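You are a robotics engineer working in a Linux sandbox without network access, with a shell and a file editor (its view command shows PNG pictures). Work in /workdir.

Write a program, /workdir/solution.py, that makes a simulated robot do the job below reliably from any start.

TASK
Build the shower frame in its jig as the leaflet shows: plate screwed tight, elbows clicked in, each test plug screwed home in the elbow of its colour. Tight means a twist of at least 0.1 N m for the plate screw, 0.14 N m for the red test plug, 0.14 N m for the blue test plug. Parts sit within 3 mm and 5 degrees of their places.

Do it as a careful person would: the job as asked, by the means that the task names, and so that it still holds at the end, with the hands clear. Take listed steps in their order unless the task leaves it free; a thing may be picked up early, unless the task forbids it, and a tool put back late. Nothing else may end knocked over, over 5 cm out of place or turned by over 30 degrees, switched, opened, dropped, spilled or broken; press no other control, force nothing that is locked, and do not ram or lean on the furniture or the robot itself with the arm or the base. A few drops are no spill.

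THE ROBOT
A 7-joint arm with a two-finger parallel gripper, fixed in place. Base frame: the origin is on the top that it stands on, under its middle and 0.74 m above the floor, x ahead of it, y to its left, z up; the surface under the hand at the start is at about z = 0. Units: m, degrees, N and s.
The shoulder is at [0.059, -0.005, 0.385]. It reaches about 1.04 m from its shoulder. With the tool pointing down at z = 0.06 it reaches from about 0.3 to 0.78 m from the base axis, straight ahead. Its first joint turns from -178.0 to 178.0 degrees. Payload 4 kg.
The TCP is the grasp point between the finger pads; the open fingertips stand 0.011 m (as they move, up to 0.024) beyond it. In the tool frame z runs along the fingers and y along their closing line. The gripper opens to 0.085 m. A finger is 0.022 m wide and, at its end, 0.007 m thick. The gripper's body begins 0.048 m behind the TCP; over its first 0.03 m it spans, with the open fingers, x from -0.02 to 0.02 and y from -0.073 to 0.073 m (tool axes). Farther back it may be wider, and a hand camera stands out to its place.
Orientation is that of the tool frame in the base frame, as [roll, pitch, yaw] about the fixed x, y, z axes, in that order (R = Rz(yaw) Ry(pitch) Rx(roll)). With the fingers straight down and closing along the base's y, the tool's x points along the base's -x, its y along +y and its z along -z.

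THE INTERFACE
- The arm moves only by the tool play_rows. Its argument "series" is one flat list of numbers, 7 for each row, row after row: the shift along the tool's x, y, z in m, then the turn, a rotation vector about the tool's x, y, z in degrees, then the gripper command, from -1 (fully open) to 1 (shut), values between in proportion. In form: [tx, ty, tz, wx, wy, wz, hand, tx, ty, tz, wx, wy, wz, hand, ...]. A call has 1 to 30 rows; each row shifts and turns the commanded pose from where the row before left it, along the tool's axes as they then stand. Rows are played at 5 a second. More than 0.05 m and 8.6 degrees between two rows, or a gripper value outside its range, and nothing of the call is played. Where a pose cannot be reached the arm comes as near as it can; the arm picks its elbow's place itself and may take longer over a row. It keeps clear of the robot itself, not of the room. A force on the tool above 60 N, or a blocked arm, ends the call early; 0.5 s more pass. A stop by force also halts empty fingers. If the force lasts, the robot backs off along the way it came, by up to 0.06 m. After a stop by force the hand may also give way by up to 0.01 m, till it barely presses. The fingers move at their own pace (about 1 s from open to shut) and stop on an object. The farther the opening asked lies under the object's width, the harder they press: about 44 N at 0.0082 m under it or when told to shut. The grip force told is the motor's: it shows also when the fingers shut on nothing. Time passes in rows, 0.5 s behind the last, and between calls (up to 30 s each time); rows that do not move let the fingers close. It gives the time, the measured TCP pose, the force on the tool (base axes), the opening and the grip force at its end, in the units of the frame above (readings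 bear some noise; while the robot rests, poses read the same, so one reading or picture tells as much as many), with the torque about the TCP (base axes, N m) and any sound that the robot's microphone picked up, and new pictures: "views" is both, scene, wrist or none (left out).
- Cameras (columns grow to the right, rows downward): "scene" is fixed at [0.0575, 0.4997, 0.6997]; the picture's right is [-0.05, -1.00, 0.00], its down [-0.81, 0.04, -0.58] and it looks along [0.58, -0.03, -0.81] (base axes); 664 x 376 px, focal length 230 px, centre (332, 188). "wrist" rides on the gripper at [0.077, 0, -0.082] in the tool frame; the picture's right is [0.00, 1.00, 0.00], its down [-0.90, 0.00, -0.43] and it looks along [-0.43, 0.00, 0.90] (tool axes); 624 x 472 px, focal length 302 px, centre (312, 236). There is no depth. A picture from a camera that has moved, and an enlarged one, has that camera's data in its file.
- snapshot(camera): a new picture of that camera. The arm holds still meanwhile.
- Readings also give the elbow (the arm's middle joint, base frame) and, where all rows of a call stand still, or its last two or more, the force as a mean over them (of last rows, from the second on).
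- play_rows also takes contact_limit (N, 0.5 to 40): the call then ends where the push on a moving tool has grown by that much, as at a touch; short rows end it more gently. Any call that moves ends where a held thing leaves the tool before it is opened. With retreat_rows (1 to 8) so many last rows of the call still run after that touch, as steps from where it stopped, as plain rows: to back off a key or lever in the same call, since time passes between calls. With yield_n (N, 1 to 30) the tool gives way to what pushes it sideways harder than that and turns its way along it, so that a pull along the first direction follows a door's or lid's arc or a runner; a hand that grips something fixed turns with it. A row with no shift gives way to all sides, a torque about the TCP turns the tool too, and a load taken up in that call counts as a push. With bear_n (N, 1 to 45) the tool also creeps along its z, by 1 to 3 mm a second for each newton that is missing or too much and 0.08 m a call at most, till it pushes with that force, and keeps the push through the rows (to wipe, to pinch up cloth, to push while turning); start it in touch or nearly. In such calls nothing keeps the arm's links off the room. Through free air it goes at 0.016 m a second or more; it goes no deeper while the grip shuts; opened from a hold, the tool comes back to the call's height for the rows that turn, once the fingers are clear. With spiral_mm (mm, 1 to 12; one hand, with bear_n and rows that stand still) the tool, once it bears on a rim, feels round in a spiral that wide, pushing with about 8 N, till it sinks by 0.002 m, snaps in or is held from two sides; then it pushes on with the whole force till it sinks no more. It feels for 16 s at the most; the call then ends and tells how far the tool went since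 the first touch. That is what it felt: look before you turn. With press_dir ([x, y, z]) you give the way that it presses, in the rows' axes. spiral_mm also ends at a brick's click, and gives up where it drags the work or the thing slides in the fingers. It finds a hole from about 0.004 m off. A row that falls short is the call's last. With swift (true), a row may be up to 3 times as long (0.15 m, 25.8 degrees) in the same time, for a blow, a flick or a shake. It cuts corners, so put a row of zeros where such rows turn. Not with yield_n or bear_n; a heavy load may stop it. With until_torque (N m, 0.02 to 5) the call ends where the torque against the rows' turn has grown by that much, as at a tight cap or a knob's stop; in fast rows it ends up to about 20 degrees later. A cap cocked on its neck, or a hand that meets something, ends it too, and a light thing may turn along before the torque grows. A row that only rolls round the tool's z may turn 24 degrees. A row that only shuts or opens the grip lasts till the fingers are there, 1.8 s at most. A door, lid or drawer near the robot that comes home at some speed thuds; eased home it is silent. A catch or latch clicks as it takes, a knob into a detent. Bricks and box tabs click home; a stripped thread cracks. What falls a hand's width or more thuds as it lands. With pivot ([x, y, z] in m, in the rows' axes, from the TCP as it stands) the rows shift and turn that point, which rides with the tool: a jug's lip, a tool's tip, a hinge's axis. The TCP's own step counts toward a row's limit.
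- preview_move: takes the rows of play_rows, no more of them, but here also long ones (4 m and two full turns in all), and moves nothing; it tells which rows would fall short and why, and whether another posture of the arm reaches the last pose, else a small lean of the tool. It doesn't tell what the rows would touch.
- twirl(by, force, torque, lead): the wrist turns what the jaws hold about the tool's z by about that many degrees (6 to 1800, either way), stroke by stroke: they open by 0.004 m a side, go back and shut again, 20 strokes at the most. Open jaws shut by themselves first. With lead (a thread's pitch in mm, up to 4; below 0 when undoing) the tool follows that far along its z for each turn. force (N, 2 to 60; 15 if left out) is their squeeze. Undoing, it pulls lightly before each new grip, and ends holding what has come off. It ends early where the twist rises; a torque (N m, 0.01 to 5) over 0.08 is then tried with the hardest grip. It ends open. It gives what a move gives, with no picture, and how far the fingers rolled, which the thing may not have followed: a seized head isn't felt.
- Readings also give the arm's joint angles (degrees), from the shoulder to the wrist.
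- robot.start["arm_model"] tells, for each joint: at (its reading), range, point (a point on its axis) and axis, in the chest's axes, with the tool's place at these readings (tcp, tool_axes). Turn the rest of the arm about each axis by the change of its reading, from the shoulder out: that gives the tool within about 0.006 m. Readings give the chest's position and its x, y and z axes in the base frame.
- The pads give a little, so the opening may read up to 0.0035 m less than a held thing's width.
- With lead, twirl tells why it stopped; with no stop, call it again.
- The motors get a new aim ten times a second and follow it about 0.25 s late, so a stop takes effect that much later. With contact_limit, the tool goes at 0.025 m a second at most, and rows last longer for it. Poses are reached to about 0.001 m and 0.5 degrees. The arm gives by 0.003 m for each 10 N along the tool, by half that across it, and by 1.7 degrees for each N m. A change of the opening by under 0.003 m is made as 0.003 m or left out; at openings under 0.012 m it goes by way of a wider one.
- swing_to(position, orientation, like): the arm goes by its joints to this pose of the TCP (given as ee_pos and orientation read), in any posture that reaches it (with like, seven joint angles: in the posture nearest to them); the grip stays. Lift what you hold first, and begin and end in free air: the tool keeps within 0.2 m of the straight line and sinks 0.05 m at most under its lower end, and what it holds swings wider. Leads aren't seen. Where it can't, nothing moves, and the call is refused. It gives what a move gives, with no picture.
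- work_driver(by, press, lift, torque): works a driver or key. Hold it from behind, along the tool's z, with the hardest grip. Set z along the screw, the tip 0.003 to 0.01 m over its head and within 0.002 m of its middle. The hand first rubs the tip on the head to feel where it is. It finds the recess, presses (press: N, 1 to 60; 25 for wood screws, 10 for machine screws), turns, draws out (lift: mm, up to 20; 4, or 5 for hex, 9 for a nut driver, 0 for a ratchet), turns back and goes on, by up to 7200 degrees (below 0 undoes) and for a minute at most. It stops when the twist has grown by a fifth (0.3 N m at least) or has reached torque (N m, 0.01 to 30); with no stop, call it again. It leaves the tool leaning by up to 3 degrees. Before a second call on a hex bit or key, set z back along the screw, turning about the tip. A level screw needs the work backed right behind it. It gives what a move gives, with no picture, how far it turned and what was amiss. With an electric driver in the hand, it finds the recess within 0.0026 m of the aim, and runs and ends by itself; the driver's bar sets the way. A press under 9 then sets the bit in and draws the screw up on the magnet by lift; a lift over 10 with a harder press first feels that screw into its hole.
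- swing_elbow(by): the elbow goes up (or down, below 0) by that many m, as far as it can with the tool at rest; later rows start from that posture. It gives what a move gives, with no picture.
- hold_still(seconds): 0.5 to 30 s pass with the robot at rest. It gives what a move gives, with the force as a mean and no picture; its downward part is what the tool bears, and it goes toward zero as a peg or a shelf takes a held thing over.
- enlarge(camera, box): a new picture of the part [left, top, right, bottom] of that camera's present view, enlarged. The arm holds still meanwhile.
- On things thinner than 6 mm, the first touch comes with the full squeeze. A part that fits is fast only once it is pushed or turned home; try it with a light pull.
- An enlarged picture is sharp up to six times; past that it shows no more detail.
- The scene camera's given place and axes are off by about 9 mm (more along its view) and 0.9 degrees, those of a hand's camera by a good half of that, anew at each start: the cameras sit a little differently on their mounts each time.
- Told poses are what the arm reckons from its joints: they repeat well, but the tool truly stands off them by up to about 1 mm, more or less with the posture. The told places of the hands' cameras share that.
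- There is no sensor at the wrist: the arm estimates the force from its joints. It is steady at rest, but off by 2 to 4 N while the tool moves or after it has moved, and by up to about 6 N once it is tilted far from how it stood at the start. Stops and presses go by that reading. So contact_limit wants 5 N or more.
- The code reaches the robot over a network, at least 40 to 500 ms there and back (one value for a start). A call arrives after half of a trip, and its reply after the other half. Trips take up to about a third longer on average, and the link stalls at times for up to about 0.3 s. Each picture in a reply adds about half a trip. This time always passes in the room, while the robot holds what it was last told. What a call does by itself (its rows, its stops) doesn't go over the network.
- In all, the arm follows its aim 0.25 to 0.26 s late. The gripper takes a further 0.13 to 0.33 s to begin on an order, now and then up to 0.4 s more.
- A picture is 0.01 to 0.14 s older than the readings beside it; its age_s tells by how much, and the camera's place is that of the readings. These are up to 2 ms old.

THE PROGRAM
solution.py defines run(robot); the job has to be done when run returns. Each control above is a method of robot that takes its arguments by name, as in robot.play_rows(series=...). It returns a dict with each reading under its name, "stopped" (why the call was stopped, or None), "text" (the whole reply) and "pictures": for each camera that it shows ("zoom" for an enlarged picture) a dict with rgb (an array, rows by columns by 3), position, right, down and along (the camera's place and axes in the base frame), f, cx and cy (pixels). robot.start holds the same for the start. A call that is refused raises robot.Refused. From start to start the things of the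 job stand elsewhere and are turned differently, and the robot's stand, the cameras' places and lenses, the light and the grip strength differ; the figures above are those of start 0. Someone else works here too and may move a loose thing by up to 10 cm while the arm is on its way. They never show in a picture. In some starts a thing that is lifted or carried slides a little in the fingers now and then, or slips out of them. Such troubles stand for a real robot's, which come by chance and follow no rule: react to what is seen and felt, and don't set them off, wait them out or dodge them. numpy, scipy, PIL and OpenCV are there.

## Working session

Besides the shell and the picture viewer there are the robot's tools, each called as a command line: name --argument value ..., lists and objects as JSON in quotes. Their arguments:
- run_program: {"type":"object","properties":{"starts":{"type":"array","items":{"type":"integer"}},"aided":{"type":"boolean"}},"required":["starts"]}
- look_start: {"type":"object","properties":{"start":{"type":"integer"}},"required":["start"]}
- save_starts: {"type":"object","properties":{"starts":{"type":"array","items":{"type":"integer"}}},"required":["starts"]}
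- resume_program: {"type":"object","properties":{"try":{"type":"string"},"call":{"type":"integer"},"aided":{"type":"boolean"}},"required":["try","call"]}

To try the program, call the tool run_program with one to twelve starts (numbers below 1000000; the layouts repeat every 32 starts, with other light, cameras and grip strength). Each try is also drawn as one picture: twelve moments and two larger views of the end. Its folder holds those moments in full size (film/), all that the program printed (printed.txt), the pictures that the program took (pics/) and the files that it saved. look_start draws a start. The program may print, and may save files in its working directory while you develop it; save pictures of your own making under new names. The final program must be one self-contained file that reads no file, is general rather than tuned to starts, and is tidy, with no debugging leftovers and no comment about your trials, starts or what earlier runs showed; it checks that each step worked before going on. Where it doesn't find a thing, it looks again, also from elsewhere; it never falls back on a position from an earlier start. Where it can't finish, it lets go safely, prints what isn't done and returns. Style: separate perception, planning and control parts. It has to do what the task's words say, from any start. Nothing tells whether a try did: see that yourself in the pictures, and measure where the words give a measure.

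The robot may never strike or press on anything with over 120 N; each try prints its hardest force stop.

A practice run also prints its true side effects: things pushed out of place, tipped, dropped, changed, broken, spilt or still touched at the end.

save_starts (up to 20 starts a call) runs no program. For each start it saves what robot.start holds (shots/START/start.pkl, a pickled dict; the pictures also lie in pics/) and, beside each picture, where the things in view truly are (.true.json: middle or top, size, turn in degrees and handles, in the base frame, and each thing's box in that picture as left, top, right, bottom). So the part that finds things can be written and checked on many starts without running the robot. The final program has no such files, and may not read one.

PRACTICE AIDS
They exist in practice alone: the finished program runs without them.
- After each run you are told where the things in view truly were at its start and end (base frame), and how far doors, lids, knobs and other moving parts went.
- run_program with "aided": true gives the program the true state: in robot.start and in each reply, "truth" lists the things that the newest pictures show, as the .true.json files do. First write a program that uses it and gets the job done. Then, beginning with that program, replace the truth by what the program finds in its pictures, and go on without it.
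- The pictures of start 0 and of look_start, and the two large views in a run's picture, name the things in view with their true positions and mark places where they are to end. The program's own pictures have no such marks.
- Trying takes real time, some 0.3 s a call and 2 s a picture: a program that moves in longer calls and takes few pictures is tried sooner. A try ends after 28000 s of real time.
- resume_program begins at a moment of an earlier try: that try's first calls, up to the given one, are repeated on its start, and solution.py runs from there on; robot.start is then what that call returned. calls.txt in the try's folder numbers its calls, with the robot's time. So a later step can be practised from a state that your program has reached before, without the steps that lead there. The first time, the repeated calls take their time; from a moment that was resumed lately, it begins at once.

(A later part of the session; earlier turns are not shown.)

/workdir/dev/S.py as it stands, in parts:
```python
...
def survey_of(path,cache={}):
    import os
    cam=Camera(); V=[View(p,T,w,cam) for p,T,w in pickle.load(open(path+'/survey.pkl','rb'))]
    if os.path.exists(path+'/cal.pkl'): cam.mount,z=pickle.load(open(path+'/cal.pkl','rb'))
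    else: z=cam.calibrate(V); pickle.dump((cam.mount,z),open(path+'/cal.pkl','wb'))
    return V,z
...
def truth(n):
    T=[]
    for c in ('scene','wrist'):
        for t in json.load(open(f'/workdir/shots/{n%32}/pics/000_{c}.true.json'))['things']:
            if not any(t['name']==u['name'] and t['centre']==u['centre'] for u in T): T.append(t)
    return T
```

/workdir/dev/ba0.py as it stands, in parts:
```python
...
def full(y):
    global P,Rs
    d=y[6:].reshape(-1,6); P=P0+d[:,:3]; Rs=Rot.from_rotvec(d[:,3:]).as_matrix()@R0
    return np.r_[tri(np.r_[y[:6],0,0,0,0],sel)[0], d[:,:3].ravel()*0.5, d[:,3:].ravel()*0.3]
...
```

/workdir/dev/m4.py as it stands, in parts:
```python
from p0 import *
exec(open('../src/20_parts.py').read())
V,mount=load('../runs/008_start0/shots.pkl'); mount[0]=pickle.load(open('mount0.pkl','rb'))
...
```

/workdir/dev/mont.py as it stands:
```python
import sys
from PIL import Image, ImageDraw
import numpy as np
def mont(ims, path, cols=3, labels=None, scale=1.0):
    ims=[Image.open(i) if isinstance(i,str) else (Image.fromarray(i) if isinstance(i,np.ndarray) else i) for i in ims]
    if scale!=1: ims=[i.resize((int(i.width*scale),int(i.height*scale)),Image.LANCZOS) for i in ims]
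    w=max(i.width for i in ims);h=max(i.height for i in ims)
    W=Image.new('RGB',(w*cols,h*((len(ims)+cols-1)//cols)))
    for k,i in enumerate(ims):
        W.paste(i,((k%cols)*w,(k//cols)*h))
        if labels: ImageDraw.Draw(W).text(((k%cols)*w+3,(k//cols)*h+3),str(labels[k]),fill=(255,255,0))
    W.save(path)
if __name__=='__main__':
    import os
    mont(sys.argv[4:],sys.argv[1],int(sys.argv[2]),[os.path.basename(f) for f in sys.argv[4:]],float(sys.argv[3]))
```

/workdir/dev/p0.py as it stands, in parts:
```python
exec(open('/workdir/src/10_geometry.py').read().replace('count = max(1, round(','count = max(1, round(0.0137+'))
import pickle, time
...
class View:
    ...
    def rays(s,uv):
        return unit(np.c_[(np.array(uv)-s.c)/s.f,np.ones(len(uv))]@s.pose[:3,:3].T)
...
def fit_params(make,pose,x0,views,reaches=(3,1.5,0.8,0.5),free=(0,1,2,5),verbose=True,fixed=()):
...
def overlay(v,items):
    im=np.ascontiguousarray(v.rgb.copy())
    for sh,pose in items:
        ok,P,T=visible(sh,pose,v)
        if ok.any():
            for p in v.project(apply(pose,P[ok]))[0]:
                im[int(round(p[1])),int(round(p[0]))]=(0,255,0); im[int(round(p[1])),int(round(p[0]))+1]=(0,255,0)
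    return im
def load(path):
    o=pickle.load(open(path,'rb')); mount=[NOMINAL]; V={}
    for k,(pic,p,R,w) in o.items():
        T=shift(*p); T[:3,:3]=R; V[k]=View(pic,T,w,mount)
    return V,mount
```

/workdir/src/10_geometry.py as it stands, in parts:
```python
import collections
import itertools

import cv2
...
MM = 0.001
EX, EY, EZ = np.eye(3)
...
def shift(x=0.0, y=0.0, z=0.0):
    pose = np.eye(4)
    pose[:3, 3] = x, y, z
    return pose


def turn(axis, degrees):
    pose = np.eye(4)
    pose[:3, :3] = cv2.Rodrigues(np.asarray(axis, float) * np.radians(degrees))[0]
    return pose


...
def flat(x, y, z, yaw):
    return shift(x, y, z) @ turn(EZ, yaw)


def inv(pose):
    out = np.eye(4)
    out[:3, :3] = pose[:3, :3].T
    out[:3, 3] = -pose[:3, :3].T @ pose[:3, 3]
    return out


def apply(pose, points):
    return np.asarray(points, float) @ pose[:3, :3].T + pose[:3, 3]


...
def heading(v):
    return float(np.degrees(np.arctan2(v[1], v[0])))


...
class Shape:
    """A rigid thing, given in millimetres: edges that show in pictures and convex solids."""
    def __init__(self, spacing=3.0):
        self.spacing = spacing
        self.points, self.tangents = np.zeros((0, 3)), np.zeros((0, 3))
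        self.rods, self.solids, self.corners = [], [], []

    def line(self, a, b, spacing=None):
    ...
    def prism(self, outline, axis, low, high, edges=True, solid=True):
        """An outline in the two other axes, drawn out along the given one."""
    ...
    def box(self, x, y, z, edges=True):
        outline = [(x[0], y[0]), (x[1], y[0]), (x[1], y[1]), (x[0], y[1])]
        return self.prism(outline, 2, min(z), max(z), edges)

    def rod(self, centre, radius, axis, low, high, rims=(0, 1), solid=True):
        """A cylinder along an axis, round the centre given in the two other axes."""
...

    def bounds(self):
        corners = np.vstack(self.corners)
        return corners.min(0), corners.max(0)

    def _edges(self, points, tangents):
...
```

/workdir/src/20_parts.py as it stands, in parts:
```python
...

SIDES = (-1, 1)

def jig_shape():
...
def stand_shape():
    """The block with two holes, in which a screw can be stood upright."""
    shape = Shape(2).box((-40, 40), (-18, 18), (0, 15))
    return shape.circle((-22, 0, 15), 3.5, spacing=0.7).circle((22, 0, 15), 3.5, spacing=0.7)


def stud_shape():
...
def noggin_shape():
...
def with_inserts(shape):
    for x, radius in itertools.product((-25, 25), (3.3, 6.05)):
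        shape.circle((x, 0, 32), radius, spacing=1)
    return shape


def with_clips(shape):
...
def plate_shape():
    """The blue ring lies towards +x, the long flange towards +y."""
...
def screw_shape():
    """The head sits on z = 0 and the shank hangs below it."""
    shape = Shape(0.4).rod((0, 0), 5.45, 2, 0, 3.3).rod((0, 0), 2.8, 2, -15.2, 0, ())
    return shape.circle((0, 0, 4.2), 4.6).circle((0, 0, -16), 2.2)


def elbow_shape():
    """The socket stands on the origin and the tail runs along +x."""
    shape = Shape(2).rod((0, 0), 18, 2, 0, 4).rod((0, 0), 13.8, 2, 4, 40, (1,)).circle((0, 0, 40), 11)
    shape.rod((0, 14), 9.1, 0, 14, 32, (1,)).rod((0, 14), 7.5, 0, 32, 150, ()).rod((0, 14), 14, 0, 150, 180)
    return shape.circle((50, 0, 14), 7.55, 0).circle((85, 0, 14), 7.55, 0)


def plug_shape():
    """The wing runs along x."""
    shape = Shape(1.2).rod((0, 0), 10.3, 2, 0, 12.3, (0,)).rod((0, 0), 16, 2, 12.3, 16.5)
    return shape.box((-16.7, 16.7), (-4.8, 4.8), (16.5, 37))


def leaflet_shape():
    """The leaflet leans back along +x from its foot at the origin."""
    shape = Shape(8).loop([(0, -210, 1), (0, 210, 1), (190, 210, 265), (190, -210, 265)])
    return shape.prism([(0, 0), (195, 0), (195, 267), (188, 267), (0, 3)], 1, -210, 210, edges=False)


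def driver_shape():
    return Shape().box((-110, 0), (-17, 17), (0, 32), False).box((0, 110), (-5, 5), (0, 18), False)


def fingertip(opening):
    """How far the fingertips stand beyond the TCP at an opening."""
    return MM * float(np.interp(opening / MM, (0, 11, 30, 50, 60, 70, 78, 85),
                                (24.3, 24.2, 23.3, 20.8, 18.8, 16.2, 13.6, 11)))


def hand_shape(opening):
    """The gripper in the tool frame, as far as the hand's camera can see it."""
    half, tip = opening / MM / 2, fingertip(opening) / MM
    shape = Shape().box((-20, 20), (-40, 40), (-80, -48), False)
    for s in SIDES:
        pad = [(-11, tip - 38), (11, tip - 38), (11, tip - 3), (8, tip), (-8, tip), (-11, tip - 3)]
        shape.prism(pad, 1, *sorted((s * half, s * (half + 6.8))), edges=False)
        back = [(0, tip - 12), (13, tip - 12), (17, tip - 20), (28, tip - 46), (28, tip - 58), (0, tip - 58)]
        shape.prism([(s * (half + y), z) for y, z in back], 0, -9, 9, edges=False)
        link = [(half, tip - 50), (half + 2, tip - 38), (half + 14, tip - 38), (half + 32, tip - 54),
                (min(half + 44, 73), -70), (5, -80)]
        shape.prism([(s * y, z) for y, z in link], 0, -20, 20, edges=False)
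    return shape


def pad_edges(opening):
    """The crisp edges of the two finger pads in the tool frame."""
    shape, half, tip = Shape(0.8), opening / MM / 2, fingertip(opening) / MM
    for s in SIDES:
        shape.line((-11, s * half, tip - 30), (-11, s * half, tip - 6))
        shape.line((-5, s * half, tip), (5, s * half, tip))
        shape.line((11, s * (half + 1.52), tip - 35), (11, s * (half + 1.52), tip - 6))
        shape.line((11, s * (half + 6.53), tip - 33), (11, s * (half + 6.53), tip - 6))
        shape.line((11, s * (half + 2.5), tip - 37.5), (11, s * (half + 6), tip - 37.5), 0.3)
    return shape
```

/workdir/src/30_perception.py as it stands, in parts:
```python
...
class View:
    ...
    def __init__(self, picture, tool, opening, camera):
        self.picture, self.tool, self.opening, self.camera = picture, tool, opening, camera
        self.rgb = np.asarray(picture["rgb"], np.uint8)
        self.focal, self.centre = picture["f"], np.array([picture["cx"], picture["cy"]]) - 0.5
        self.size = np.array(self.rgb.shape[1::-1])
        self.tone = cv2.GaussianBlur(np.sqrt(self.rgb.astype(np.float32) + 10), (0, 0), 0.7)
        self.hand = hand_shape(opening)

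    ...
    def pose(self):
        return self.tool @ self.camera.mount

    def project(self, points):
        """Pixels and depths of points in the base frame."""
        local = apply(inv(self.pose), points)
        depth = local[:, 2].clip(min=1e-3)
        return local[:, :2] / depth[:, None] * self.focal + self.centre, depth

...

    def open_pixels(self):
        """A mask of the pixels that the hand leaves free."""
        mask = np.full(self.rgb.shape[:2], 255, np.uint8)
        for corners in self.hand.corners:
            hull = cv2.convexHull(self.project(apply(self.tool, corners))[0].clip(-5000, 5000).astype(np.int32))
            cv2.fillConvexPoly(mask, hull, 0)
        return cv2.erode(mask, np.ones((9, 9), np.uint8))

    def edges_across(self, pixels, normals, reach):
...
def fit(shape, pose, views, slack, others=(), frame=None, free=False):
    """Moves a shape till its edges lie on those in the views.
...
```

View /tmp/a.png

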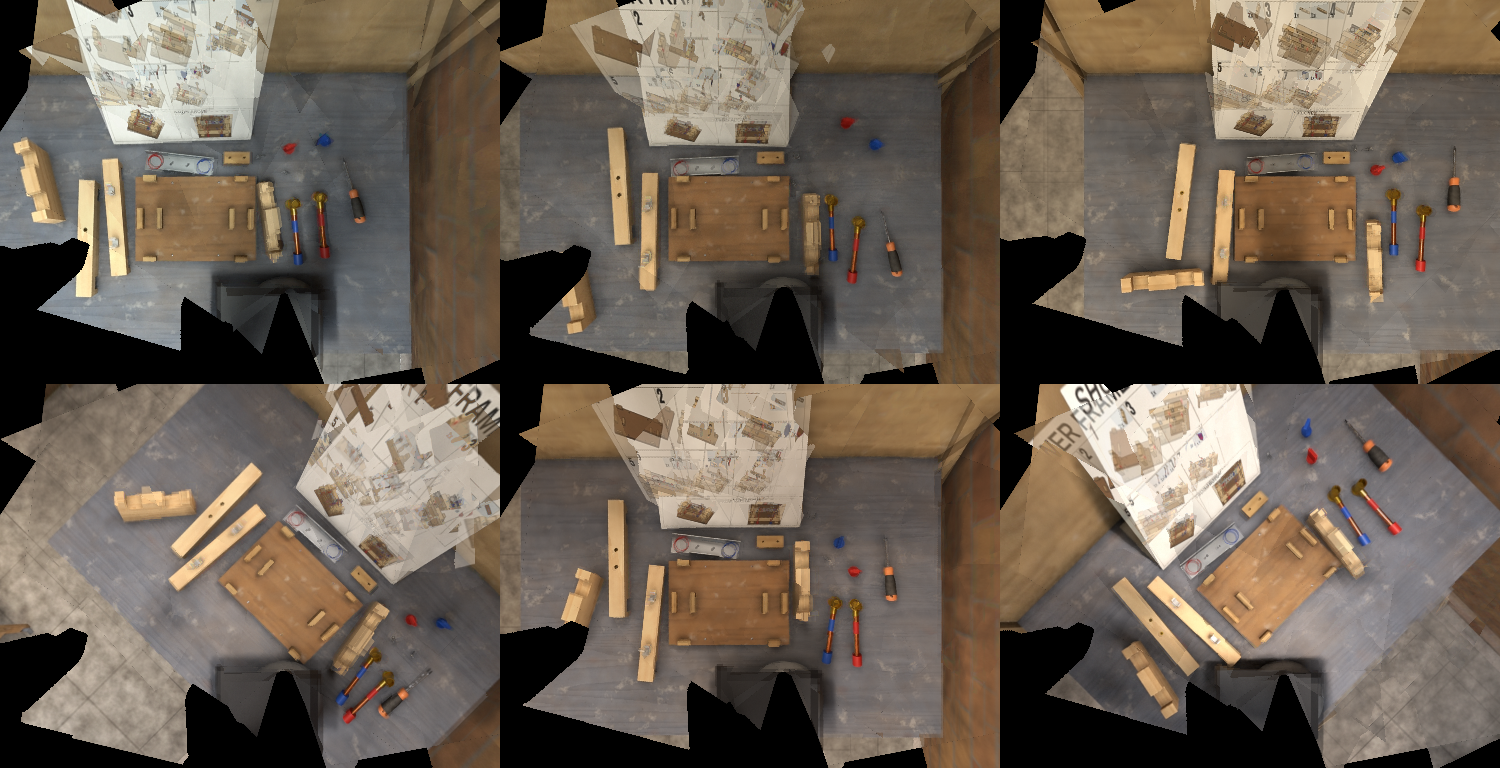

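```bash
cd /workdir && cat > src/32_finding.py <<'E'


# -----------------------------------------------------------------------------
# Finding things: colour patterns on charts of the bench, confirmed by their edges
# -----------------------------------------------------------------------------

def ramp(values, zero, one):
    return np.clip((values - zero) / (one - zero), 0, 1)


def colour_classes(rgb, bench):
    """How much each pixel belongs to each colour of the kit, judged against the bench's own colour."""
    logs = np.log(rgb.astype(np.float32) + 8) - np.log(bench.astype(np.float32) + 8)
    light, red, blue = logs[..., 1], logs[..., 0] - logs[..., 1], logs[..., 2] - logs[..., 1]
    return {
        "wood": ramp(red - blue, 0.25, 0.5) * ramp(red, 0.7, 0.5) * ramp(blue, -1.1, -0.85),
        "brass": ramp(blue, -0.6, -0.95) * ramp(red, 0.8, 0.55),
        "red": ramp(red + 0.5 * blue.clip(max=0), 0.1, 0.7),
        "blue": ramp(blue - red, 0.1, 0.7),
        "orange": ramp(red, 0.3, 0.5) * ramp(red, 1.0, 0.8) * ramp(blue, -0.2, -0.4),
        "dark": ramp(light, -0.25, -0.55) * ramp(np.abs(red - blue), 0.6, 0.4),
        "paper": ramp(light, 0.1, 0.35) * ramp(red - blue, 0.5, 0.35),
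    }


class Chart:
    """What a set of views shows, seen from straight above at any height over the bench."""

    CELL = 3 * MM

    def __init__(self, views, level, low, high):
        self.views, self.level, self.low = views, level, np.array(low)
        axes = [np.arange(a, b, self.CELL) for a, b in zip(low, high)]
        self.cells = np.stack(np.meshgrid(*axes, indexing="ij"), axis=-1)
        self.masks = [view.open_pixels() for view in views]
        self.maps, self.layers = {}, {}
        self.classes = []

    def balance(self, bench=None):
        """Sorts the pixels by colour. Returns the bench's colour: the commonest, unless it is given."""
        if bench is None:
            rgb = np.vstack([cv2.remap(view.rgb, pixels, None, cv2.INTER_NEAREST)[seen][::7]
                             for view, (pixels, seen) in zip(self.views, self.projections(0))]).astype(float)
            warmth = np.log((rgb[:, 0] + 8) / (rgb[:, 2] + 8))
            bench = np.median(rgb[warmth < np.percentile(warmth, 45)], axis=0)
        self.classes = [colour_classes(view.rgb, bench) for view in self.views]
        return bench

    def projections(self, height):
        if height not in self.maps:
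            points = np.insert(self.cells.reshape(-1, 2), 2, self.level + height, axis=1)
            pixels = [view.project(points)[0].reshape(self.cells.shape).astype(np.float32) for view in self.views]
            self.maps[height] = [(at, cv2.remap(mask, at, None, cv2.INTER_NEAREST) > 0)
                                 for at, mask in zip(pixels, self.masks)]
        return self.maps[height]

    def layer(self, colour, height):
        if (colour, height) not in self.layers:
            total = sum(cv2.remap(classes[colour], pixels, None, cv2.INTER_LINEAR) * seen
                        for classes, (pixels, seen) in zip(self.classes, self.projections(height)))
            count = sum(seen.astype(np.float32) for _, seen in self.projections(height))
            self.layers[colour, height] = total / np.maximum(count, 1)
        return self.layers[colour, height]

    def sample(self, colour, height, points):
        layer = self.layer(colour, height)
        index = ((points - self.low) / self.CELL + 0.5).astype(np.int32)
        return layer[index[..., 0].clip(0, layer.shape[0] - 1), index[..., 1].clip(0, layer.shape[1] - 1)]

    def match(self, pattern, yaws, allowed, count):
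        """The best (score, pose) pairs of a pattern, among the places that allowed(points) lets through."""
        colour, height, _, points = pattern[0]
        anchor = points[0]
        spots = self.cells[self.layer(colour, height) > 0.25]
        spots = spots[allowed(spots)]
        spots = spots[::len(spots) // 6000 + 1]
        found = []
        for yaw in yaws if len(spots) else ():
            rotation = turn(EZ, yaw)[:2, :2]
            origins = (spots - rotation @ anchor).astype(np.float32)
            scores = sum(weight * self.sample(colour, height, origins[:, None] + points @ rotation.T).mean(1)
                         for colour, height, weight, points in pattern)
            for _ in range(count):
                best = scores.argmax()
                found.append((scores[best], *origins[best], yaw))
                scores[np.linalg.norm(origins - origins[best], axis=1) < 0.03] = -9
        chosen = []
        for score, x, y, yaw in sorted(found, reverse=True):
            if score > 0 and all(np.hypot(x - pose[0, 3], y - pose[1, 3]) > 0.03 for _, pose in chosen):
                chosen.append((float(score), flat(x, y, self.level, yaw)))
        return chosen[:count]
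E
cat > src/22_patterns.py <<'E'


# A pattern is a list of (colour, height, weight, points): where a colour shows from above, or must not.

def patch(colour, z, weight, x, y, count=(5, 3)):
    """A grid of points in a rectangle, the middle one first."""
    points = np.array(list(itertools.product(np.linspace(*x, count[0]), np.linspace(*y, count[1]))))
    return colour, z * MM, weight, np.vstack([points.mean(0), points]) * MM


def halo(colour, z, weight, x, radius):
    angles = np.arange(16) * np.pi / 8
    return colour, z * MM, weight, np.c_[x + radius * np.cos(angles), radius * np.sin(angles)] * MM


def wood_pattern(x, y, z):
    pattern = [patch("wood", z, 1, (4 - x, x - 4), (4 - y, y - 4), (9, 5))]
    for s in SIDES:
        pattern += [patch("wood", z, -0.2, (-x, x), (s * (y + 5), s * (y + 9)), (7, 2)),
                    patch("wood", z, -0.2, (s * (x + 5), s * (x + 12)), (6 - y, y - 6), (2, 4))]
    return pattern


def plate_pattern():
    return [halo("blue", 6, 1, 75, 20.4), halo("red", 6, 1, -75, 20.4), halo("blue", 6, -1, 75, 10),
            halo("red", 6, -1, -75, 10), halo("blue", 6, -0.5, 75, 29), halo("red", 6, -0.5, -75, 29)]


def elbow_pattern(colour):
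    return [patch(colour, 18, 0.35, (153, 177), (-9, 9)), patch(colour, 18, 0.35, (53, 82), (-4, 4)),
            patch("brass", 18, 0.4, (-11, 11), (-11, 11)), patch(colour, 18, -0.2, (185, 192), (-8, 8), (2, 3))]


def plug_pattern(colour):
    return [patch(colour, 18, 1, (-10, 10), (-10, 10), (4, 4)), halo(colour, 18, -1.5, 0, 27)]


def leaflet_pattern():
    pattern = [patch("paper", 6, 0.5, (4, 8), (-204, 204), (2, 15)),
               patch("paper", 6, -0.5, (-12, -6), (-204, 204), (2, 15))]
    for s in SIDES:
        pattern += [patch("paper", 18, 0.25, (6, 20), (s * 200, s * 205), (3, 2)),
                    patch("paper", 18, -0.25, (6, 20), (s * 215, s * 222), (3, 2))]
    return pattern


def driver_pattern():
    return [patch("orange", 18, 0.5, (-106, -92), (-8, 8)), patch("dark", 18, 0.5, (-78, -28), (-9, 9)),
            patch("orange", 18, 0.15, (-12, -4), (-5, 5)), halo("orange", 18, -0.5, -99, 28)]
E
cd dev && cat > t5.py <<'E'
from S import *
ims=[]
for path in sorted(glob.glob('../runs/010_*'))+sorted(glob.glob('../runs/009_*')):
    V,z0=survey_of(path); t=time.time()
    ch=Chart(V,z0,(-0.3,-0.8),(0.95,0.9)); bench=ch.balance()
    every=lambda p:np.hypot(p[:,0]-0.06,p[:,1])<0.5
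    def best(name,pattern,shape,yaws,allowed,count,slack):
        r=[(fit(shape,p,V,slack),s) for s,p in ch.match(pattern,yaws,allowed,count)]
        print('  ',name,'|'.join(f'{s:.2f} {f.support:.2f} ({f.pose[0,3]:.3f} {f.pose[1,3]:.3f} {heading(f.pose[:3,0]):.0f})' for f,s in r))
        return r
    print(path,bench)
    J=best('jig',wood_pattern(128,182,15),jig_shape(),np.arange(-90,90,3),every,1,(.008,.008,0,0,0,2.5))[0][0].pose
    def on(p):
        q=apply(inv(J),np.insert(p,2,0,axis=1)); return (q[:,0]>-0.42)&(q[:,0]<0.44)&(abs(q[:,1])<0.65)&((abs(q[:,0])>.128)|(abs(q[:,1])>.182))
    hd=heading(J[:3,0])
    if len(sys.argv)>1 and sys.argv[1] not in path: continue
    best('leaflet',leaflet_pattern(),leaflet_shape(),hd+np.arange(-8,9,1),on,1,(.008,.02,0,0,0,1.5))
    best('stand',wood_pattern(40,18,15),stand_shape(),np.arange(0,180,10),on,2,(.005,.005,0,0,0,7))
    best('nog',wood_pattern(170,22.5,32),noggin_shape(),np.arange(0,180,2),on,3,(.01,.005,0,0,0,2))
    best('stud',wood_pattern(110,19,55),stud_shape(),np.arange(0,180,3),on,4,(.015,.008,0,0,0,4))
    best('plate',plate_pattern(),plate_shape(),np.arange(0,360,2),on,2,(.004,.004,0,0,0,2))
    for c in ('red','blue'):
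        best('elbow',elbow_pattern(c),elbow_shape(),np.arange(0,360,3),on,2,(.008,.006,0,0,0,3))
        best('plug',plug_pattern(c),plug_shape(),[0],on,2,(.006,.006,0,0,0,0))
    best('driver',driver_pattern(),noggin_shape(),np.arange(0,360,5),on,2,(0,0,0,0,0,0.01))
    print(time.time()-t)
E
python t5.py start42
```

```text
../runs/010_start38 [88. 91. 93.]
   jig 0.93 0.70 (0.295 0.265 0)
../runs/010_start42 [84. 81. 78.]
   jig 0.99 0.67 (0.295 0.165 0)
   leaflet 0.83 0.73 (0.521 0.196 -1)
   stand 0.95 0.71 (0.480 0.040 90)|0.68 0.23 (-0.028 0.613 111)
   nog 0.70 0.69 (0.258 0.402 -1)|0.67 0.73 (0.388 0.489 4)|0.48 0.19 (0.288 -0.085 2)
   stud 0.64 0.67 (0.260 -0.081 2)|0.61 0.21 (0.209 0.397 -1)|0.60 0.21 (0.307 0.396 -2)|0.55 0.18 (0.064 0.595 174)
   plate 1.15 0.60 (0.454 0.236 -87)|0.71 0.24 (0.527 0.134 158)
   elbow 0.99 0.70 (0.284 -0.226 173)|0.57 0.20 (0.052 -0.209 -3)
   plug 0.91 0.35 (0.585 -0.189 0)|0.89 0.28 (0.122 -0.204 0)
   elbow 0.95 0.60 (0.351 -0.142 -178)|0.55 0.20 (0.117 -0.152 3)
   plug 0.98 0.27 (0.184 -0.143 0)|0.92 0.34 (0.519 -0.276 0)
   driver 0.80 0.07 (0.120 -0.357 -160)|0.69 0.09 (0.114 -0.323 180)
5.328246593475342
../runs/010_start56 [106.  99.  92.]
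   jig 0.83 0.68 (0.295 -0.035 -0)
../runs/010_start62 [109. 104. 104.]
   jig 0.98 0.68 (0.325 -0.021 -45)
../runs/010_start64 [100.  92.  88.]
   jig 0.94 0.71 (0.295 0.165 -0)
../runs/010_start66 [125. 120. 123.]
   jig 0.88 0.69 (0.375 0.043 45)
../runs/009_start32 [103.  96.  90.]
   jig 0.91 0.61 (0.295 0.165 -0)
../runs/009_start34 [111. 110. 110.]
   jig 0.91 0.67 (0.375 0.043 45)
../runs/009_start36 [85. 78. 74.]
   jig 0.93 0.63 (0.296 0.164 -0)
../runs/009_start53 [105.  99.  96.]
   jig 0.98 0.63 (0.326 -0.022 -45)
```

```bash
cd /workdir/dev && cat > t6.py <<'E'
from S import *
import warnings; warnings.simplefilter('ignore')
rows=[]
for n,P in ((42,(0.406,-0.024)),(42,(0.489,-0.038)),(38,(0.488,0.067)),(56,(0.512,-0.222)),(66,(0.748,0.039)),(62,(0.137,-0.393))):
    V,z0=survey_of(f'../runs/010_start{n}')
    gx,gy=np.meshgrid(P[0]+np.arange(0.03,-0.03,-0.0005),P[1]+np.arange(0.03,-0.03,-0.0005),indexing='ij'); st=[]
    for v in V:
        uv,z=v.project(np.c_[gx.ravel(),gy.ravel(),0*gx.ravel()+0.005]); uv=uv.reshape(gx.shape+(2,)).astype(np.float32)
        if cv2.remap(v.open_pixels(),uv,None,0)[60,60]: st.append(cv2.remap(v.rgb,uv,None,2))
    st=st[:7]; rows+= [np.median(st,0).astype(np.uint8)]+st+[np.zeros_like(st[0])]*(7-len(st))
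mont(rows,'/tmp/a.png',8)
V,z0=survey_of(f'../runs/010_start56')
gx,gy=np.meshgrid(0.42+np.arange(-0.13,0.13,0.0005),-0.516+np.arange(0.035,-0.035,-0.0005)); st=[]
for v in V:
    uv,z=v.project(np.c_[gx.ravel(),gy.ravel(),0*gx.ravel()+0.016]); uv=uv.reshape(gx.shape+(2,)).astype(np.float32)
    if cv2.remap(v.open_pixels(),uv,None,0).all(): st.append(cv2.remap(v.rgb,uv,None,2))
from PIL import Image
a=Image.open('/tmp/a.png'); b=Image.new('RGB',(a.width,a.height+140)); b.paste(a,(0,0)); b.paste(Image.fromarray(np.median(st,0).astype(np.uint8)),(0,a.height)); b.save('/tmp/a.png')
E
python t6.py
```

```text
(no output)
```

View /tmp/a.png

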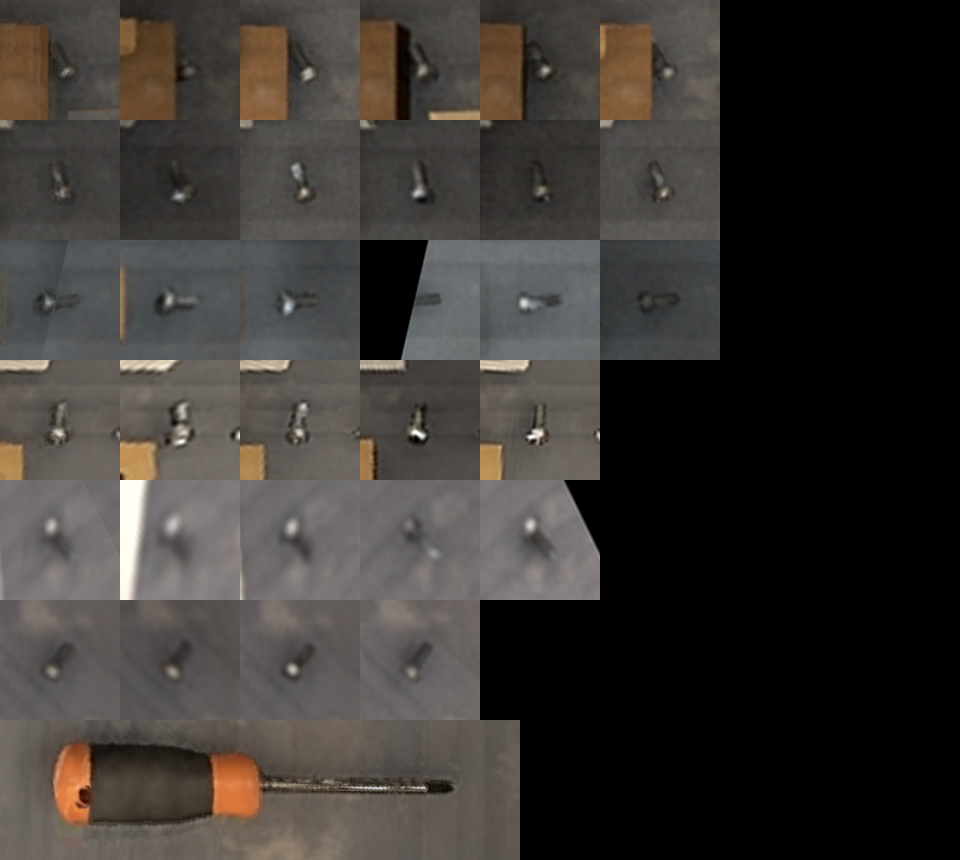

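```bash
cd /workdir/dev && cat > t7.py <<'E'
from p0 import *
V,mount=load('../runs/008_start0/shots.pkl'); mount[0]=pickle.load(open('mount0.pkl','rb'))
def tri(obs):
    A=np.zeros((3,3));b=np.zeros(3)
    for k,uv in obs:
        v=V[k]; d=v.rays([np.array(uv)/0.7])[0]; P=np.eye(3)-np.outer(d,d); A+=P; b+=P@v.pose[:3,3]
    return np.linalg.solve(A,b)
print(tri([('base0',(128,171)),('base1',(181,165)),('base2',(178,252))]), tri([('base0',(279,209)),('base2',(261,169))]))
def plate(x0=-150,x1=120,y0=-100,y1=210,z0=80,z1=100,r=47.,fr=75.,fx=30.,fy=0.):
    return Shape(4).box((x0,x1),(y0,y1),(z0,z1)).rod((60,0),r,2,z1,380,(0,)).rod((fx,fy),fr,2,0,z0,(0,))
S=[V[k] for k in ('base0','base1','base2')]
ims=[]
for v in S:
    v.rgb=(255*(v.rgb/255.)**0.55).astype(np.uint8); ims.append(overlay(v,[(plate(),np.eye(4))])[150:])
mont(ims,'/tmp/a.png',2)
E
python t7.py
```

```text
[0.116 0.223 0.068] [ 0.097 -0.143  0.061]
```

View /tmp/a.png

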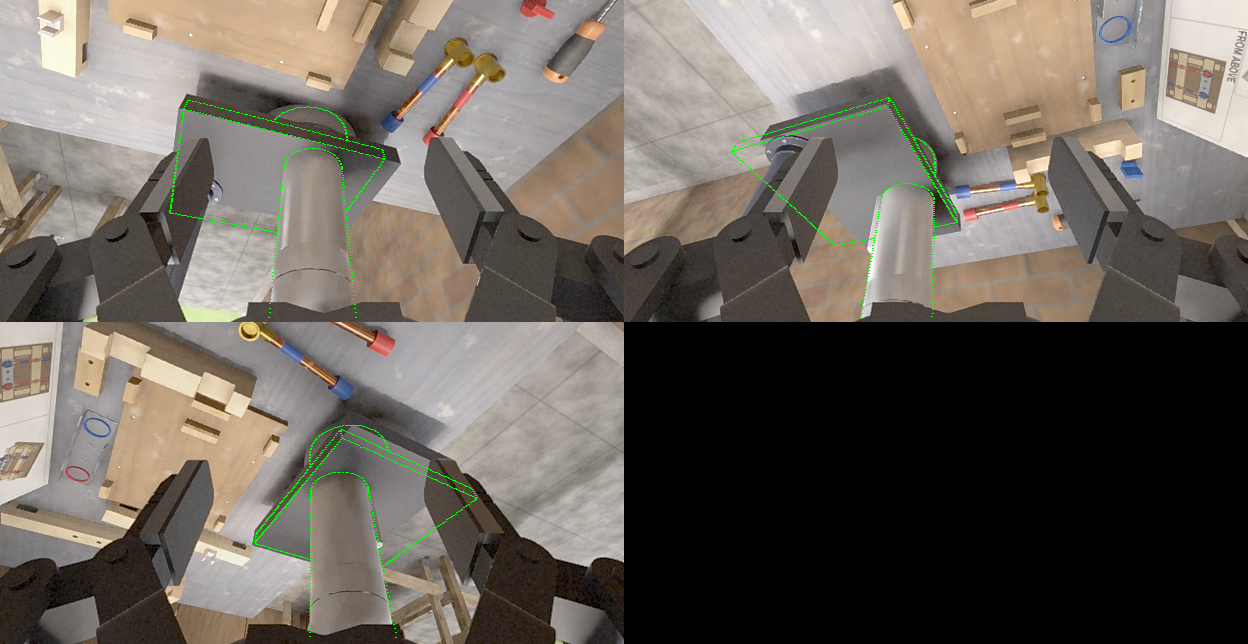

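```bash
cd /workdir/dev && cat > t7b.py <<'E'
from p0 import *
V,mount=load('../runs/008_start0/shots.pkl'); mount[0]=pickle.load(open('mount0.pkl','rb'))
S=[V[k] for k in ('base0','base1','base2')]
o,f=pickle.load(open('../runs/006_start0/shots.pkl','rb'))
for pic,p,R_,q in o:
    T=shift(*p); T[:3,:3]=R_; S.append(View(pic,T,0.085,mount))
def plate(x0=-120,x1=110,y0=-130,y1=220,z0=75,z1=100):
    return Shape(4).box((x0,x1),(y0,y1),(z0,z1)).rod((60,0),47,2,z1,380,())
p,x=fit_params(plate,np.eye(4),dict(x0=-120,x1=110,y0=-130,y1=220,z0=75,z1=100),S,reaches=(12,8,6,4,3,2,1),free=())
ims=[]
for v in S[:3]+[S[14]]:
    v.rgb=(255*(v.rgb/255.)**0.55).astype(np.uint8); ims.append(overlay(v,[(plate(**x),np.eye(4))])[180:])
mont(ims,'/tmp/a.png',2)
E
python t7b.py
```

```text
pose [0. 0. 0.] 0.0 [0. 0.] support 0.71 3963 rms 0.33
   x0=-113.06, x1=121.01, y0=-129.98, y1=216.06, z0=101.16, z1=101.16
```

```bash
cd /workdir
python - <<'E'
s=open('src/10_geometry.py').read()
s=s.replace('''        self.rods, self.solids, self.corners = [], [], []
''','''        self.rods, self.solids, self.corners = [], [], []
''')
s=s.replace('''    def bounds(self):
        corners = np.vstack(self.corners)
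        return corners.min(0), corners.max(0)
''','''    @functools.cached_property
    def bounds(self):
        corners = np.vstack(self.corners)
        return corners.min(0), corners.max(0)

    @functools.cached_property
    def probes(self):
        """Points along the edges of the solids, with which to feel for collisions."""
        points = []
        for corners in self.corners:
            ends = corners.reshape(2, -1, 3)
            partners = np.vstack([np.roll(ends, 1, axis=1).reshape(-1, 3), ends[1]])
            for a, b in zip(np.vstack([corners, ends[0]]), partners):
                length = np.linalg.norm(b - a)
                points.append(np.linspace(a, b, 2 + int(length / max(8 * MM, length / 25))))
        return np.unique(np.vstack(points).round(5), axis=0)
''')
s=s.replace('import collections\n','import collections\nimport functools\n')
open('src/10_geometry.py','w').write(s)

s=open('src/20_parts.py').read()
a=s.index('def driver_shape'); b=s.index('def fingertip')
s=s[:a]+'''def driver_shape():
    """The handle ends at the origin and the shaft runs along +x."""
    return Shape().rod((0, 18), 18, 0, -104, 0, ()).box((0, 100), (-4, 4), (0, 20), False)


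def room_shape():
    """The bench round the jig, and the limits of the work area behind it and to its right."""
    shape = Shape().box((-2000, 2000), (-2000, 2000), (-100, 0), False)
    return shape.box((450, 2000), (-2000, 2000), (0, 2000), False).box((-2000, 2000), (-2000, -720), (0, 2000), False)


def pedestal_shape():
    """The robot's own foot, base plate, column and mast."""
    shape = Shape().box((-120, 124), (-133, 220), (72, 104), False).rod((25, 0), 85, 2, 0, 72, ())
    return shape.rod((60, 0), 52, 2, 104, 440, ()).rod((-40, 175), 45, 2, 104, 900, ())


'''+s[b:]
a=s.index('def hand_shape'); b=s.index('def pad_edges')
s=s[:a]+'''@functools.lru_cache(maxsize=64)
def hand_shape(opening, whole=False):
    """The fingers in the tool frame, or the whole hand with its cameras and the wrist."""
    half, tip = opening / MM / 2, fingertip(opening) / MM
    shape = Shape().box((-20, 20), (-38, 38), (-80, -48 if whole else -60), False)
    for s in SIDES:
        pad = [(-11, tip - 38), (11, tip - 38), (11, tip - 3), (8, tip), (-8, tip), (-11, tip - 3)]
        shape.prism(pad, 1, *sorted((s * half, s * (half + 7))), edges=False)
        rib = [(6, tip - 12), (12, tip - 17), (28, tip - 46), (6, tip - 46)]
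        shape.prism([(s * (half + y), z) for y, z in rib], 0, -9, 9, edges=False)
        links = [(half + 1, tip - 48), (half + 3, tip - 38), (half + 14, tip - 38), (half + 32, tip - 48),
                 (min(half + 58, 73), -75), (8, -80)]
        shape.prism([(s * y, z) for y, z in links], 0, -20, 20, edges=False)
    if whole:
        shape.rod((0, 0), 39, 2, -125, -76, ()).rod((0, 0), 47, 2, -350, -125, ())
        shape.box((55, 99), (-18, 18), (-115, -66), False).box((28, 74), (-48, 48), (-178, -113), False)
        shape.box((-68, -30), (-22, 22), (-117, -62), False)
    return shape


'''+s[b:]
open('src/20_parts.py','w').write(s)

s=open('src/22_patterns.py').read()
a=s.index('def driver_pattern')
s=s[:a]+'''def driver_pattern():
    return [patch("orange", 18, 0.35, (-101, -89), (-9, 9)), patch("dark", 18, 0.35, (-80, -30), (-9, 9)),
            patch("orange", 18, 0.35, (-23, -4), (-9, 9)), patch("orange", 18, -0.3, (-112, -108), (-9, 9)),
            patch("orange", 18, -0.3, (-82, -78), (-9, 9)), patch("dark", 16, 0.15, (10, 90), (0, 0), (9, 1))]
'''
open('src/22_patterns.py','w').write(s)

s=open('src/30_perception.py').read()
s=s.replace("self.hand = hand_shape(opening)","self.hand = hand_shape(round(opening, 4))")
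s=s.replace('''    def open_pixels(self):
        """A mask of the pixels that the hand leaves free."""
        mask = np.full(self.rgb.shape[:2], 255, np.uint8)
        for corners in self.hand.corners:
            hull = cv2.convexHull(self.project(apply(self.tool, corners))[0].clip(-5000, 5000).astype(np.int32))
            cv2.fillConvexPoly(mask, hull, 0)
        return cv2.erode(mask, np.ones((9, 9), np.uint8))
''','''    def open_pixels(self, others=()):
        """A mask of the pixels that the hand and the (shape, pose) pairs leave free."""
        mask = np.full(self.rgb.shape[:2], 255, np.uint8)
        for shape, pose, rim in [(self.hand, self.tool, 12)] + [(*other, 4) for other in others]:
            for corners in shape.corners:
                pixels, depth = self.project(apply(pose, corners))
                if shape is self.hand or depth.min() > 0.02:
                    hull = cv2.convexHull(pixels.clip(-5000, 5000).round().astype(np.int32))
                    cv2.polylines(cv2.fillConvexPoly(mask, hull, 0), [hull], True, 0, rim)
        return mask

    def box_round(self, points):
        """The part of the picture to enlarge so as to see these points in detail."""
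        pixels = self.project(points)[0]
        low, high = pixels.min(0), pixels.max(0)
        size = self.size * np.clip(((high - low + 16) / self.size).max(), 1 / 6, 1)
        corner = np.clip((low + high - size) / 2, 0, self.size - size)
        return [int(v) for v in (*corner, *(corner + size))]
''')
open('src/30_perception.py','w').write(s)

s=open('src/32_finding.py').read()
s+='''
    def specks(self, others, allowed, count):
        """Places where something small stands out from the bench in all views that see them."""
        total, weight = 0, 0
        for view, (pixels, _) in zip(self.views, self.projections(4 * MM)):
            free = view.open_pixels(others) > 0
            light = np.log(view.rgb.astype(np.float32).mean(2) + 8)
            smooth = cv2.GaussianBlur(light * free, (0, 0), 7) / cv2.GaussianBlur(free + 1e-6, (0, 0), 7)
            filled = np.where(free, light, smooth)
            ground = cv2.medianBlur((filled * 45).clip(0, 255).astype(np.uint8), 19) / 45
            detail = cv2.GaussianBlur(filled, (0, 0), 0.7) - cv2.GaussianBlur(filled, (0, 0), 2)
            contrast = np.abs(detail).clip(max=0.12) + 0.5 * (ground - cv2.GaussianBlur(filled, (0, 0), 1)).clip(0, 0.3)
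            seen = cv2.remap(free.astype(np.float32), pixels, None, cv2.INTER_LINEAR)
            total = total + cv2.remap(contrast.astype(np.float32), pixels, None, cv2.INTER_LINEAR) * seen
            weight = weight + seen
        mean = total / (weight + 0.5)
        energy = ndimage.gaussian_filter(mean, 1.3) - ndimage.gaussian_filter(mean, 5)
        peaks = energy == ndimage.maximum_filter(energy, 7)
        peaks[peaks] = allowed(self.cells[peaks])
        order = np.argsort(-energy[peaks])[:count]
        return list(zip(energy[peaks][order], self.cells[peaks][order]))
'''
open('src/32_finding.py','w').write(s)
E
cat > src/34_scene.py <<'E'


class Thing:
    """Something on the bench, with its pose as last seen."""

    def __init__(self, name, shape, pattern=None, yaws=(0,), slack=(8, 6, 3), spins=(0,)):
        self.name, self.shape, self.pattern, self.yaws, self.spins = name, shape, pattern, yaws, spins
        self.slack = (slack[0] * MM, slack[1] * MM, 0, 0, 0, slack[2])
        self.pose = None
        self.in_place = False


class Scene:
    """Where the jig, the kit and the things round them are."""

    SURE = 0.4

    def __init__(self):
        def board(name, shape, x, y, z, step):
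            return Thing(name, shape, wood_pattern(x, y, z), range(-90, 90, step), (12, 7, step + 1))

        self.level, self.bench_colour = 0.0, None
        self.room, self.pedestal = room_shape(), pedestal_shape()
        self.jig = board("jig", jig_shape(), 128, 182, 15, 3)
        self.stand = board("screw stand", stand_shape(), 40, 18, 15, 8)
        self.leaflet = Thing("leaflet", leaflet_shape(), leaflet_pattern(), range(-90, 90, 2), (8, 20, 2))
        self.driver = Thing("screwdriver", driver_shape(), driver_pattern(), range(0, 360, 4), (0, 0, 0))
        self.clip_noggin = board("clip noggin", with_clips(noggin_shape()), 170, 22.5, 32, 2)
        self.drilled_noggin = board("drilled noggin", with_inserts(noggin_shape()), 170, 22.5, 32, 2)
        self.studs = [board(f"{which} stud", stud_shape(), 110, 19, 55, 3) for which in ("first", "second")]
        self.plate = Thing("mixer plate", plate_shape(), plate_pattern(), range(0, 360, 2), (5, 5, 3))
        self.elbows = {colour: Thing(f"{colour} elbow", elbow_shape(), elbow_pattern(colour), range(0, 360, 3))
                       for colour in COLOURS}
        self.plugs = {colour: Thing(f"{colour} test plug", plug_shape(), plug_pattern(colour), slack=(6, 6, 14),
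                                    spins=range(0, 180, 20)) for colour in COLOURS}
        self.screws = [Thing(f"{which} plate screw", screw_shape()) for which in ("first", "second")]
        self.things = [self.jig, self.leaflet, self.stand, self.clip_noggin, self.drilled_noggin, *self.studs,
                       self.plate, *self.elbows.values(), *self.plugs.values(), self.driver, *self.screws]

    def bodies(self, *without):
        """The (shape, pose) pairs of what stands on the bench."""
        return [(self.pedestal, np.eye(4))] + [(thing.shape, thing.pose) for thing in self.things
                                               if thing.pose is not None and thing not in without]

    def chart(self, views, centre=(0.3, 0.05), span=(0.65, 0.9)):
        chart = Chart(views, self.level, np.subtract(centre, span), np.add(centre, span))
        self.bench_colour = chart.balance(self.bench_colour)
        return chart

    def vacant(self, spots, *without):
        """Which spots lie on the bench and under none of the known things."""
        points = np.insert(spots, 2, 0, axis=1)
        if self.jig.pose is None:
            return np.linalg.norm(spots, axis=1) < 0.6
        x, y, _ = apply(inv(self.jig.pose), points).T
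        vacant = (x > -0.4) & (x < 0.44) & (np.abs(y) < 0.64)
        for shape, pose in self.bodies(*without)[1:]:
            local = apply(inv(pose), points)[:, :2]
            vacant &= np.any((local < shape.bounds[0][:2]) | (local > shape.bounds[1][:2]), axis=1)
        return vacant

    def search(self, chart, thing):
        """Looks for a thing on a chart and keeps the pose at which its edges show best."""
        matches = chart.match(thing.pattern, thing.yaws, lambda spots: self.vacant(spots, thing), 3)
        if thing is self.driver:
            thing.pose = matches[0][1] if matches and matches[0][0] > 0.5 else None
            return thing.pose is not None
        others = self.bodies(thing)
        fits = [fit(thing.shape, pose @ turn(EZ, spin), chart.views, thing.slack, others)
                for score, pose in matches if score > 0.6 * matches[0][0] for spin in thing.spins]
        best = max((found for found in fits if found.count > 60), key=lambda found: found.support, default=None)
        thing.pose = best.pose if best and best.support > self.SURE else None
        return thing.pose is not None
E
sed -i 's/^SIDES = (-1, 1)/SIDES = (-1, 1)\nCOLOURS = ("red", "blue")/' src/20_parts.py
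cd dev && cat > t8.py <<'E'
from S import *
fit0=fit
def fit(*a,**k):
    r=fit0(*a,**k); L.append(r.support); return r
for path in sys.argv[1:]:
    L=[]; V,z0=survey_of(path); t=time.time(); sc=Scene(); sc.level=z0; ch=sc.chart(V); n=int(path.split('start')[1]); T=truth(n); out=[]
    for th in sc.things[:-2]:
        L=[]; ok=sc.search(ch,th); L=sorted(L)[::-1]
        if not ok: out.append(f'{th.name} MISSING {np.round(L[:1],2)}'); continue
        c=apply(th.pose,(th.shape.bounds[0]+th.shape.bounds[1])/2)
        e=[np.linalg.norm(c[:2]-u['centre'][:2])*1e3 for u in T if th.name.split()[-1] in u['name'] and (th.name.split()[0] in u['name'] or 'stud' in th.name or 'driver' in th.name)]
        out.append(f"{th.name[0]}{th.name.split()[-1][:3]} {L[0] if L else 0:.2f}"+(f' e{min(e):.0f}' if e and min(e)>2.5 else ''))
    print(n,', '.join(out),round(time.time()-t,1))
    sp=ch.specks(sc.bodies(),sc.vacant,5); scr=[u['centre'][:2] for u in T if 'screw' in u['name'] and 'driver' not in u['name']]
    print('    specks',[f"{s*1000:.0f}{'*' if any(np.linalg.norm(p-q)<0.012 for q in scr) else ''}({p[0]:.2f},{p[1]:.2f})" for s,p in sp],len(scr))
E
python t8.py ../runs/010_* ../runs/009_*
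```

```text
38 jjig 0.00, llea 0.00 e3, ssta 0.00, cnog 0.00, drilled noggin MISSING [], fstu 0.00, sstu 0.00, mpla 0.00, relb 0.00, belb 0.00, rplu 0.00, bplu 0.00, sscr 0.00 11.3
    specks ['116(0.21,0.01)', '104*(0.44,-0.01)', '101(-0.09,0.67)', '95(0.37,0.57)', '89(0.40,0.04)'] 2
42 jjig 0.00, llea 0.00 e3, ssta 0.00, cnog 0.00, dnog 0.00, fstu 0.00, second stud MISSING [], mpla 0.00, relb 0.00, belb 0.00, rplu 0.00, bplu 0.00, sscr 0.00 10.3
    specks ['78(-0.02,0.64)', '76(0.04,-0.11)', '76(0.40,-0.02)', '70(0.63,-0.02)', '70(0.49,-0.04)'] 0
56 jjig 0.00, llea 0.00, ssta 0.00, cnog 0.00, dnog 0.00, fstu 0.00, sstu 0.00, mpla 0.00, relb 0.00, belb 0.00, rplu 0.00, bplu 0.00, sscr 0.00 10.1
    specks ['91*(0.51,-0.26)', '80(0.05,-0.10)', '61*(0.51,-0.22)', '52(0.14,0.46)', '52(0.10,-0.05)'] 2
62 jjig 0.00, llea 0.00, ssta 0.00, cnog 0.00, dnog 0.00, fstu 0.00, sstu 0.00, mpla 0.00, relb 0.00, belb 0.00, rplu 0.00, bplu 0.00, sscr 0.00 9.3
    specks ['98(0.14,-0.39)', '83(0.09,-0.14)', '75(0.11,-0.05)', '71(0.18,-0.33)', '55(0.81,-0.16)'] 0
64 jjig 0.00, llea 0.00 e3, ssta 0.00, cnog 0.00, dnog 0.00, fstu 0.00, second stud MISSING [], mpla 0.00, relb 0.00, belb 0.00, rplu 0.00, bplu 0.00, sscr 0.00 10.8
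    specks ['87*(0.43,-0.13)', '68*(0.57,-0.08)', '67(0.28,0.47)', '53(0.10,-0.06)', '52(0.04,-0.11)'] 2
66 jjig 0.00, llea 0.00 e3, ssta 0.00, clip noggin MISSING [], dnog 0.00, fstu 0.00, second stud MISSING [], mpla 0.00, relb 0.00, belb 0.00, rplu 0.00, bplu 0.00, sscr 0.00 e7 10.8
    specks ['105*(0.75,0.04)', '96(-0.16,0.40)', '91(0.11,0.03)', '88(0.11,-0.02)', '88(0.45,0.43)'] 2
32 jjig 0.00, llea 0.00, ssta 0.00, cnog 0.00, dnog 0.00, fstu 0.00, sstu 0.00, mpla 0.00, relb 0.00, belb 0.00, rplu 0.00, bplu 0.00, sscr 0.00 10.8
    specks ['87*(0.43,-0.13)', '83(0.04,-0.11)', '72(0.61,0.49)', '55(0.35,-0.08)', '53(0.73,-0.00)'] 2
34 jjig 0.00, llea 0.00, ssta 0.00, cnog 0.00, dnog 0.00, fstu 0.00, sstu 0.00, mpla 0.00, relb 0.00, belb 0.00, rplu 0.00, bplu 0.00 e4, sscr 0.00 e107 11.3
    specks ['98(0.85,-0.19)', '87(0.79,-0.25)', '87*(0.66,-0.07)', '80*(0.75,0.04)', '73(0.43,0.39)'] 2
36 jjig 0.00, llea 0.00, ssta 0.00, cnog 0.00 e3, dnog 0.00 e4, fstu 0.00, sstu 0.00 e5, mpla 0.00 e3, relb 0.00, belb 0.00, rplu 0.00 e3, bplu 0.00 e4, sscr 0.00 11.7
    specks ['92(0.42,-0.17)', '83*(0.51,0.08)', '79(0.04,-0.11)', '66(0.66,-0.06)', '61(0.71,-0.06)'] 1
53 jjig 0.00, llea 0.00 e3, ssta 0.00, cnog 0.00, dnog 0.00, fstu 0.00, sstu 0.00, mpla 0.00, relb 0.00, belb 0.00, rplu 0.00, bplu 0.00, sscr 0.00 10.6
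    specks ['86(0.79,-0.17)', '82(0.09,-0.07)', '81(0.31,-0.33)', '76(-0.03,-0.11)', '69(0.18,-0.42)'] 0
```

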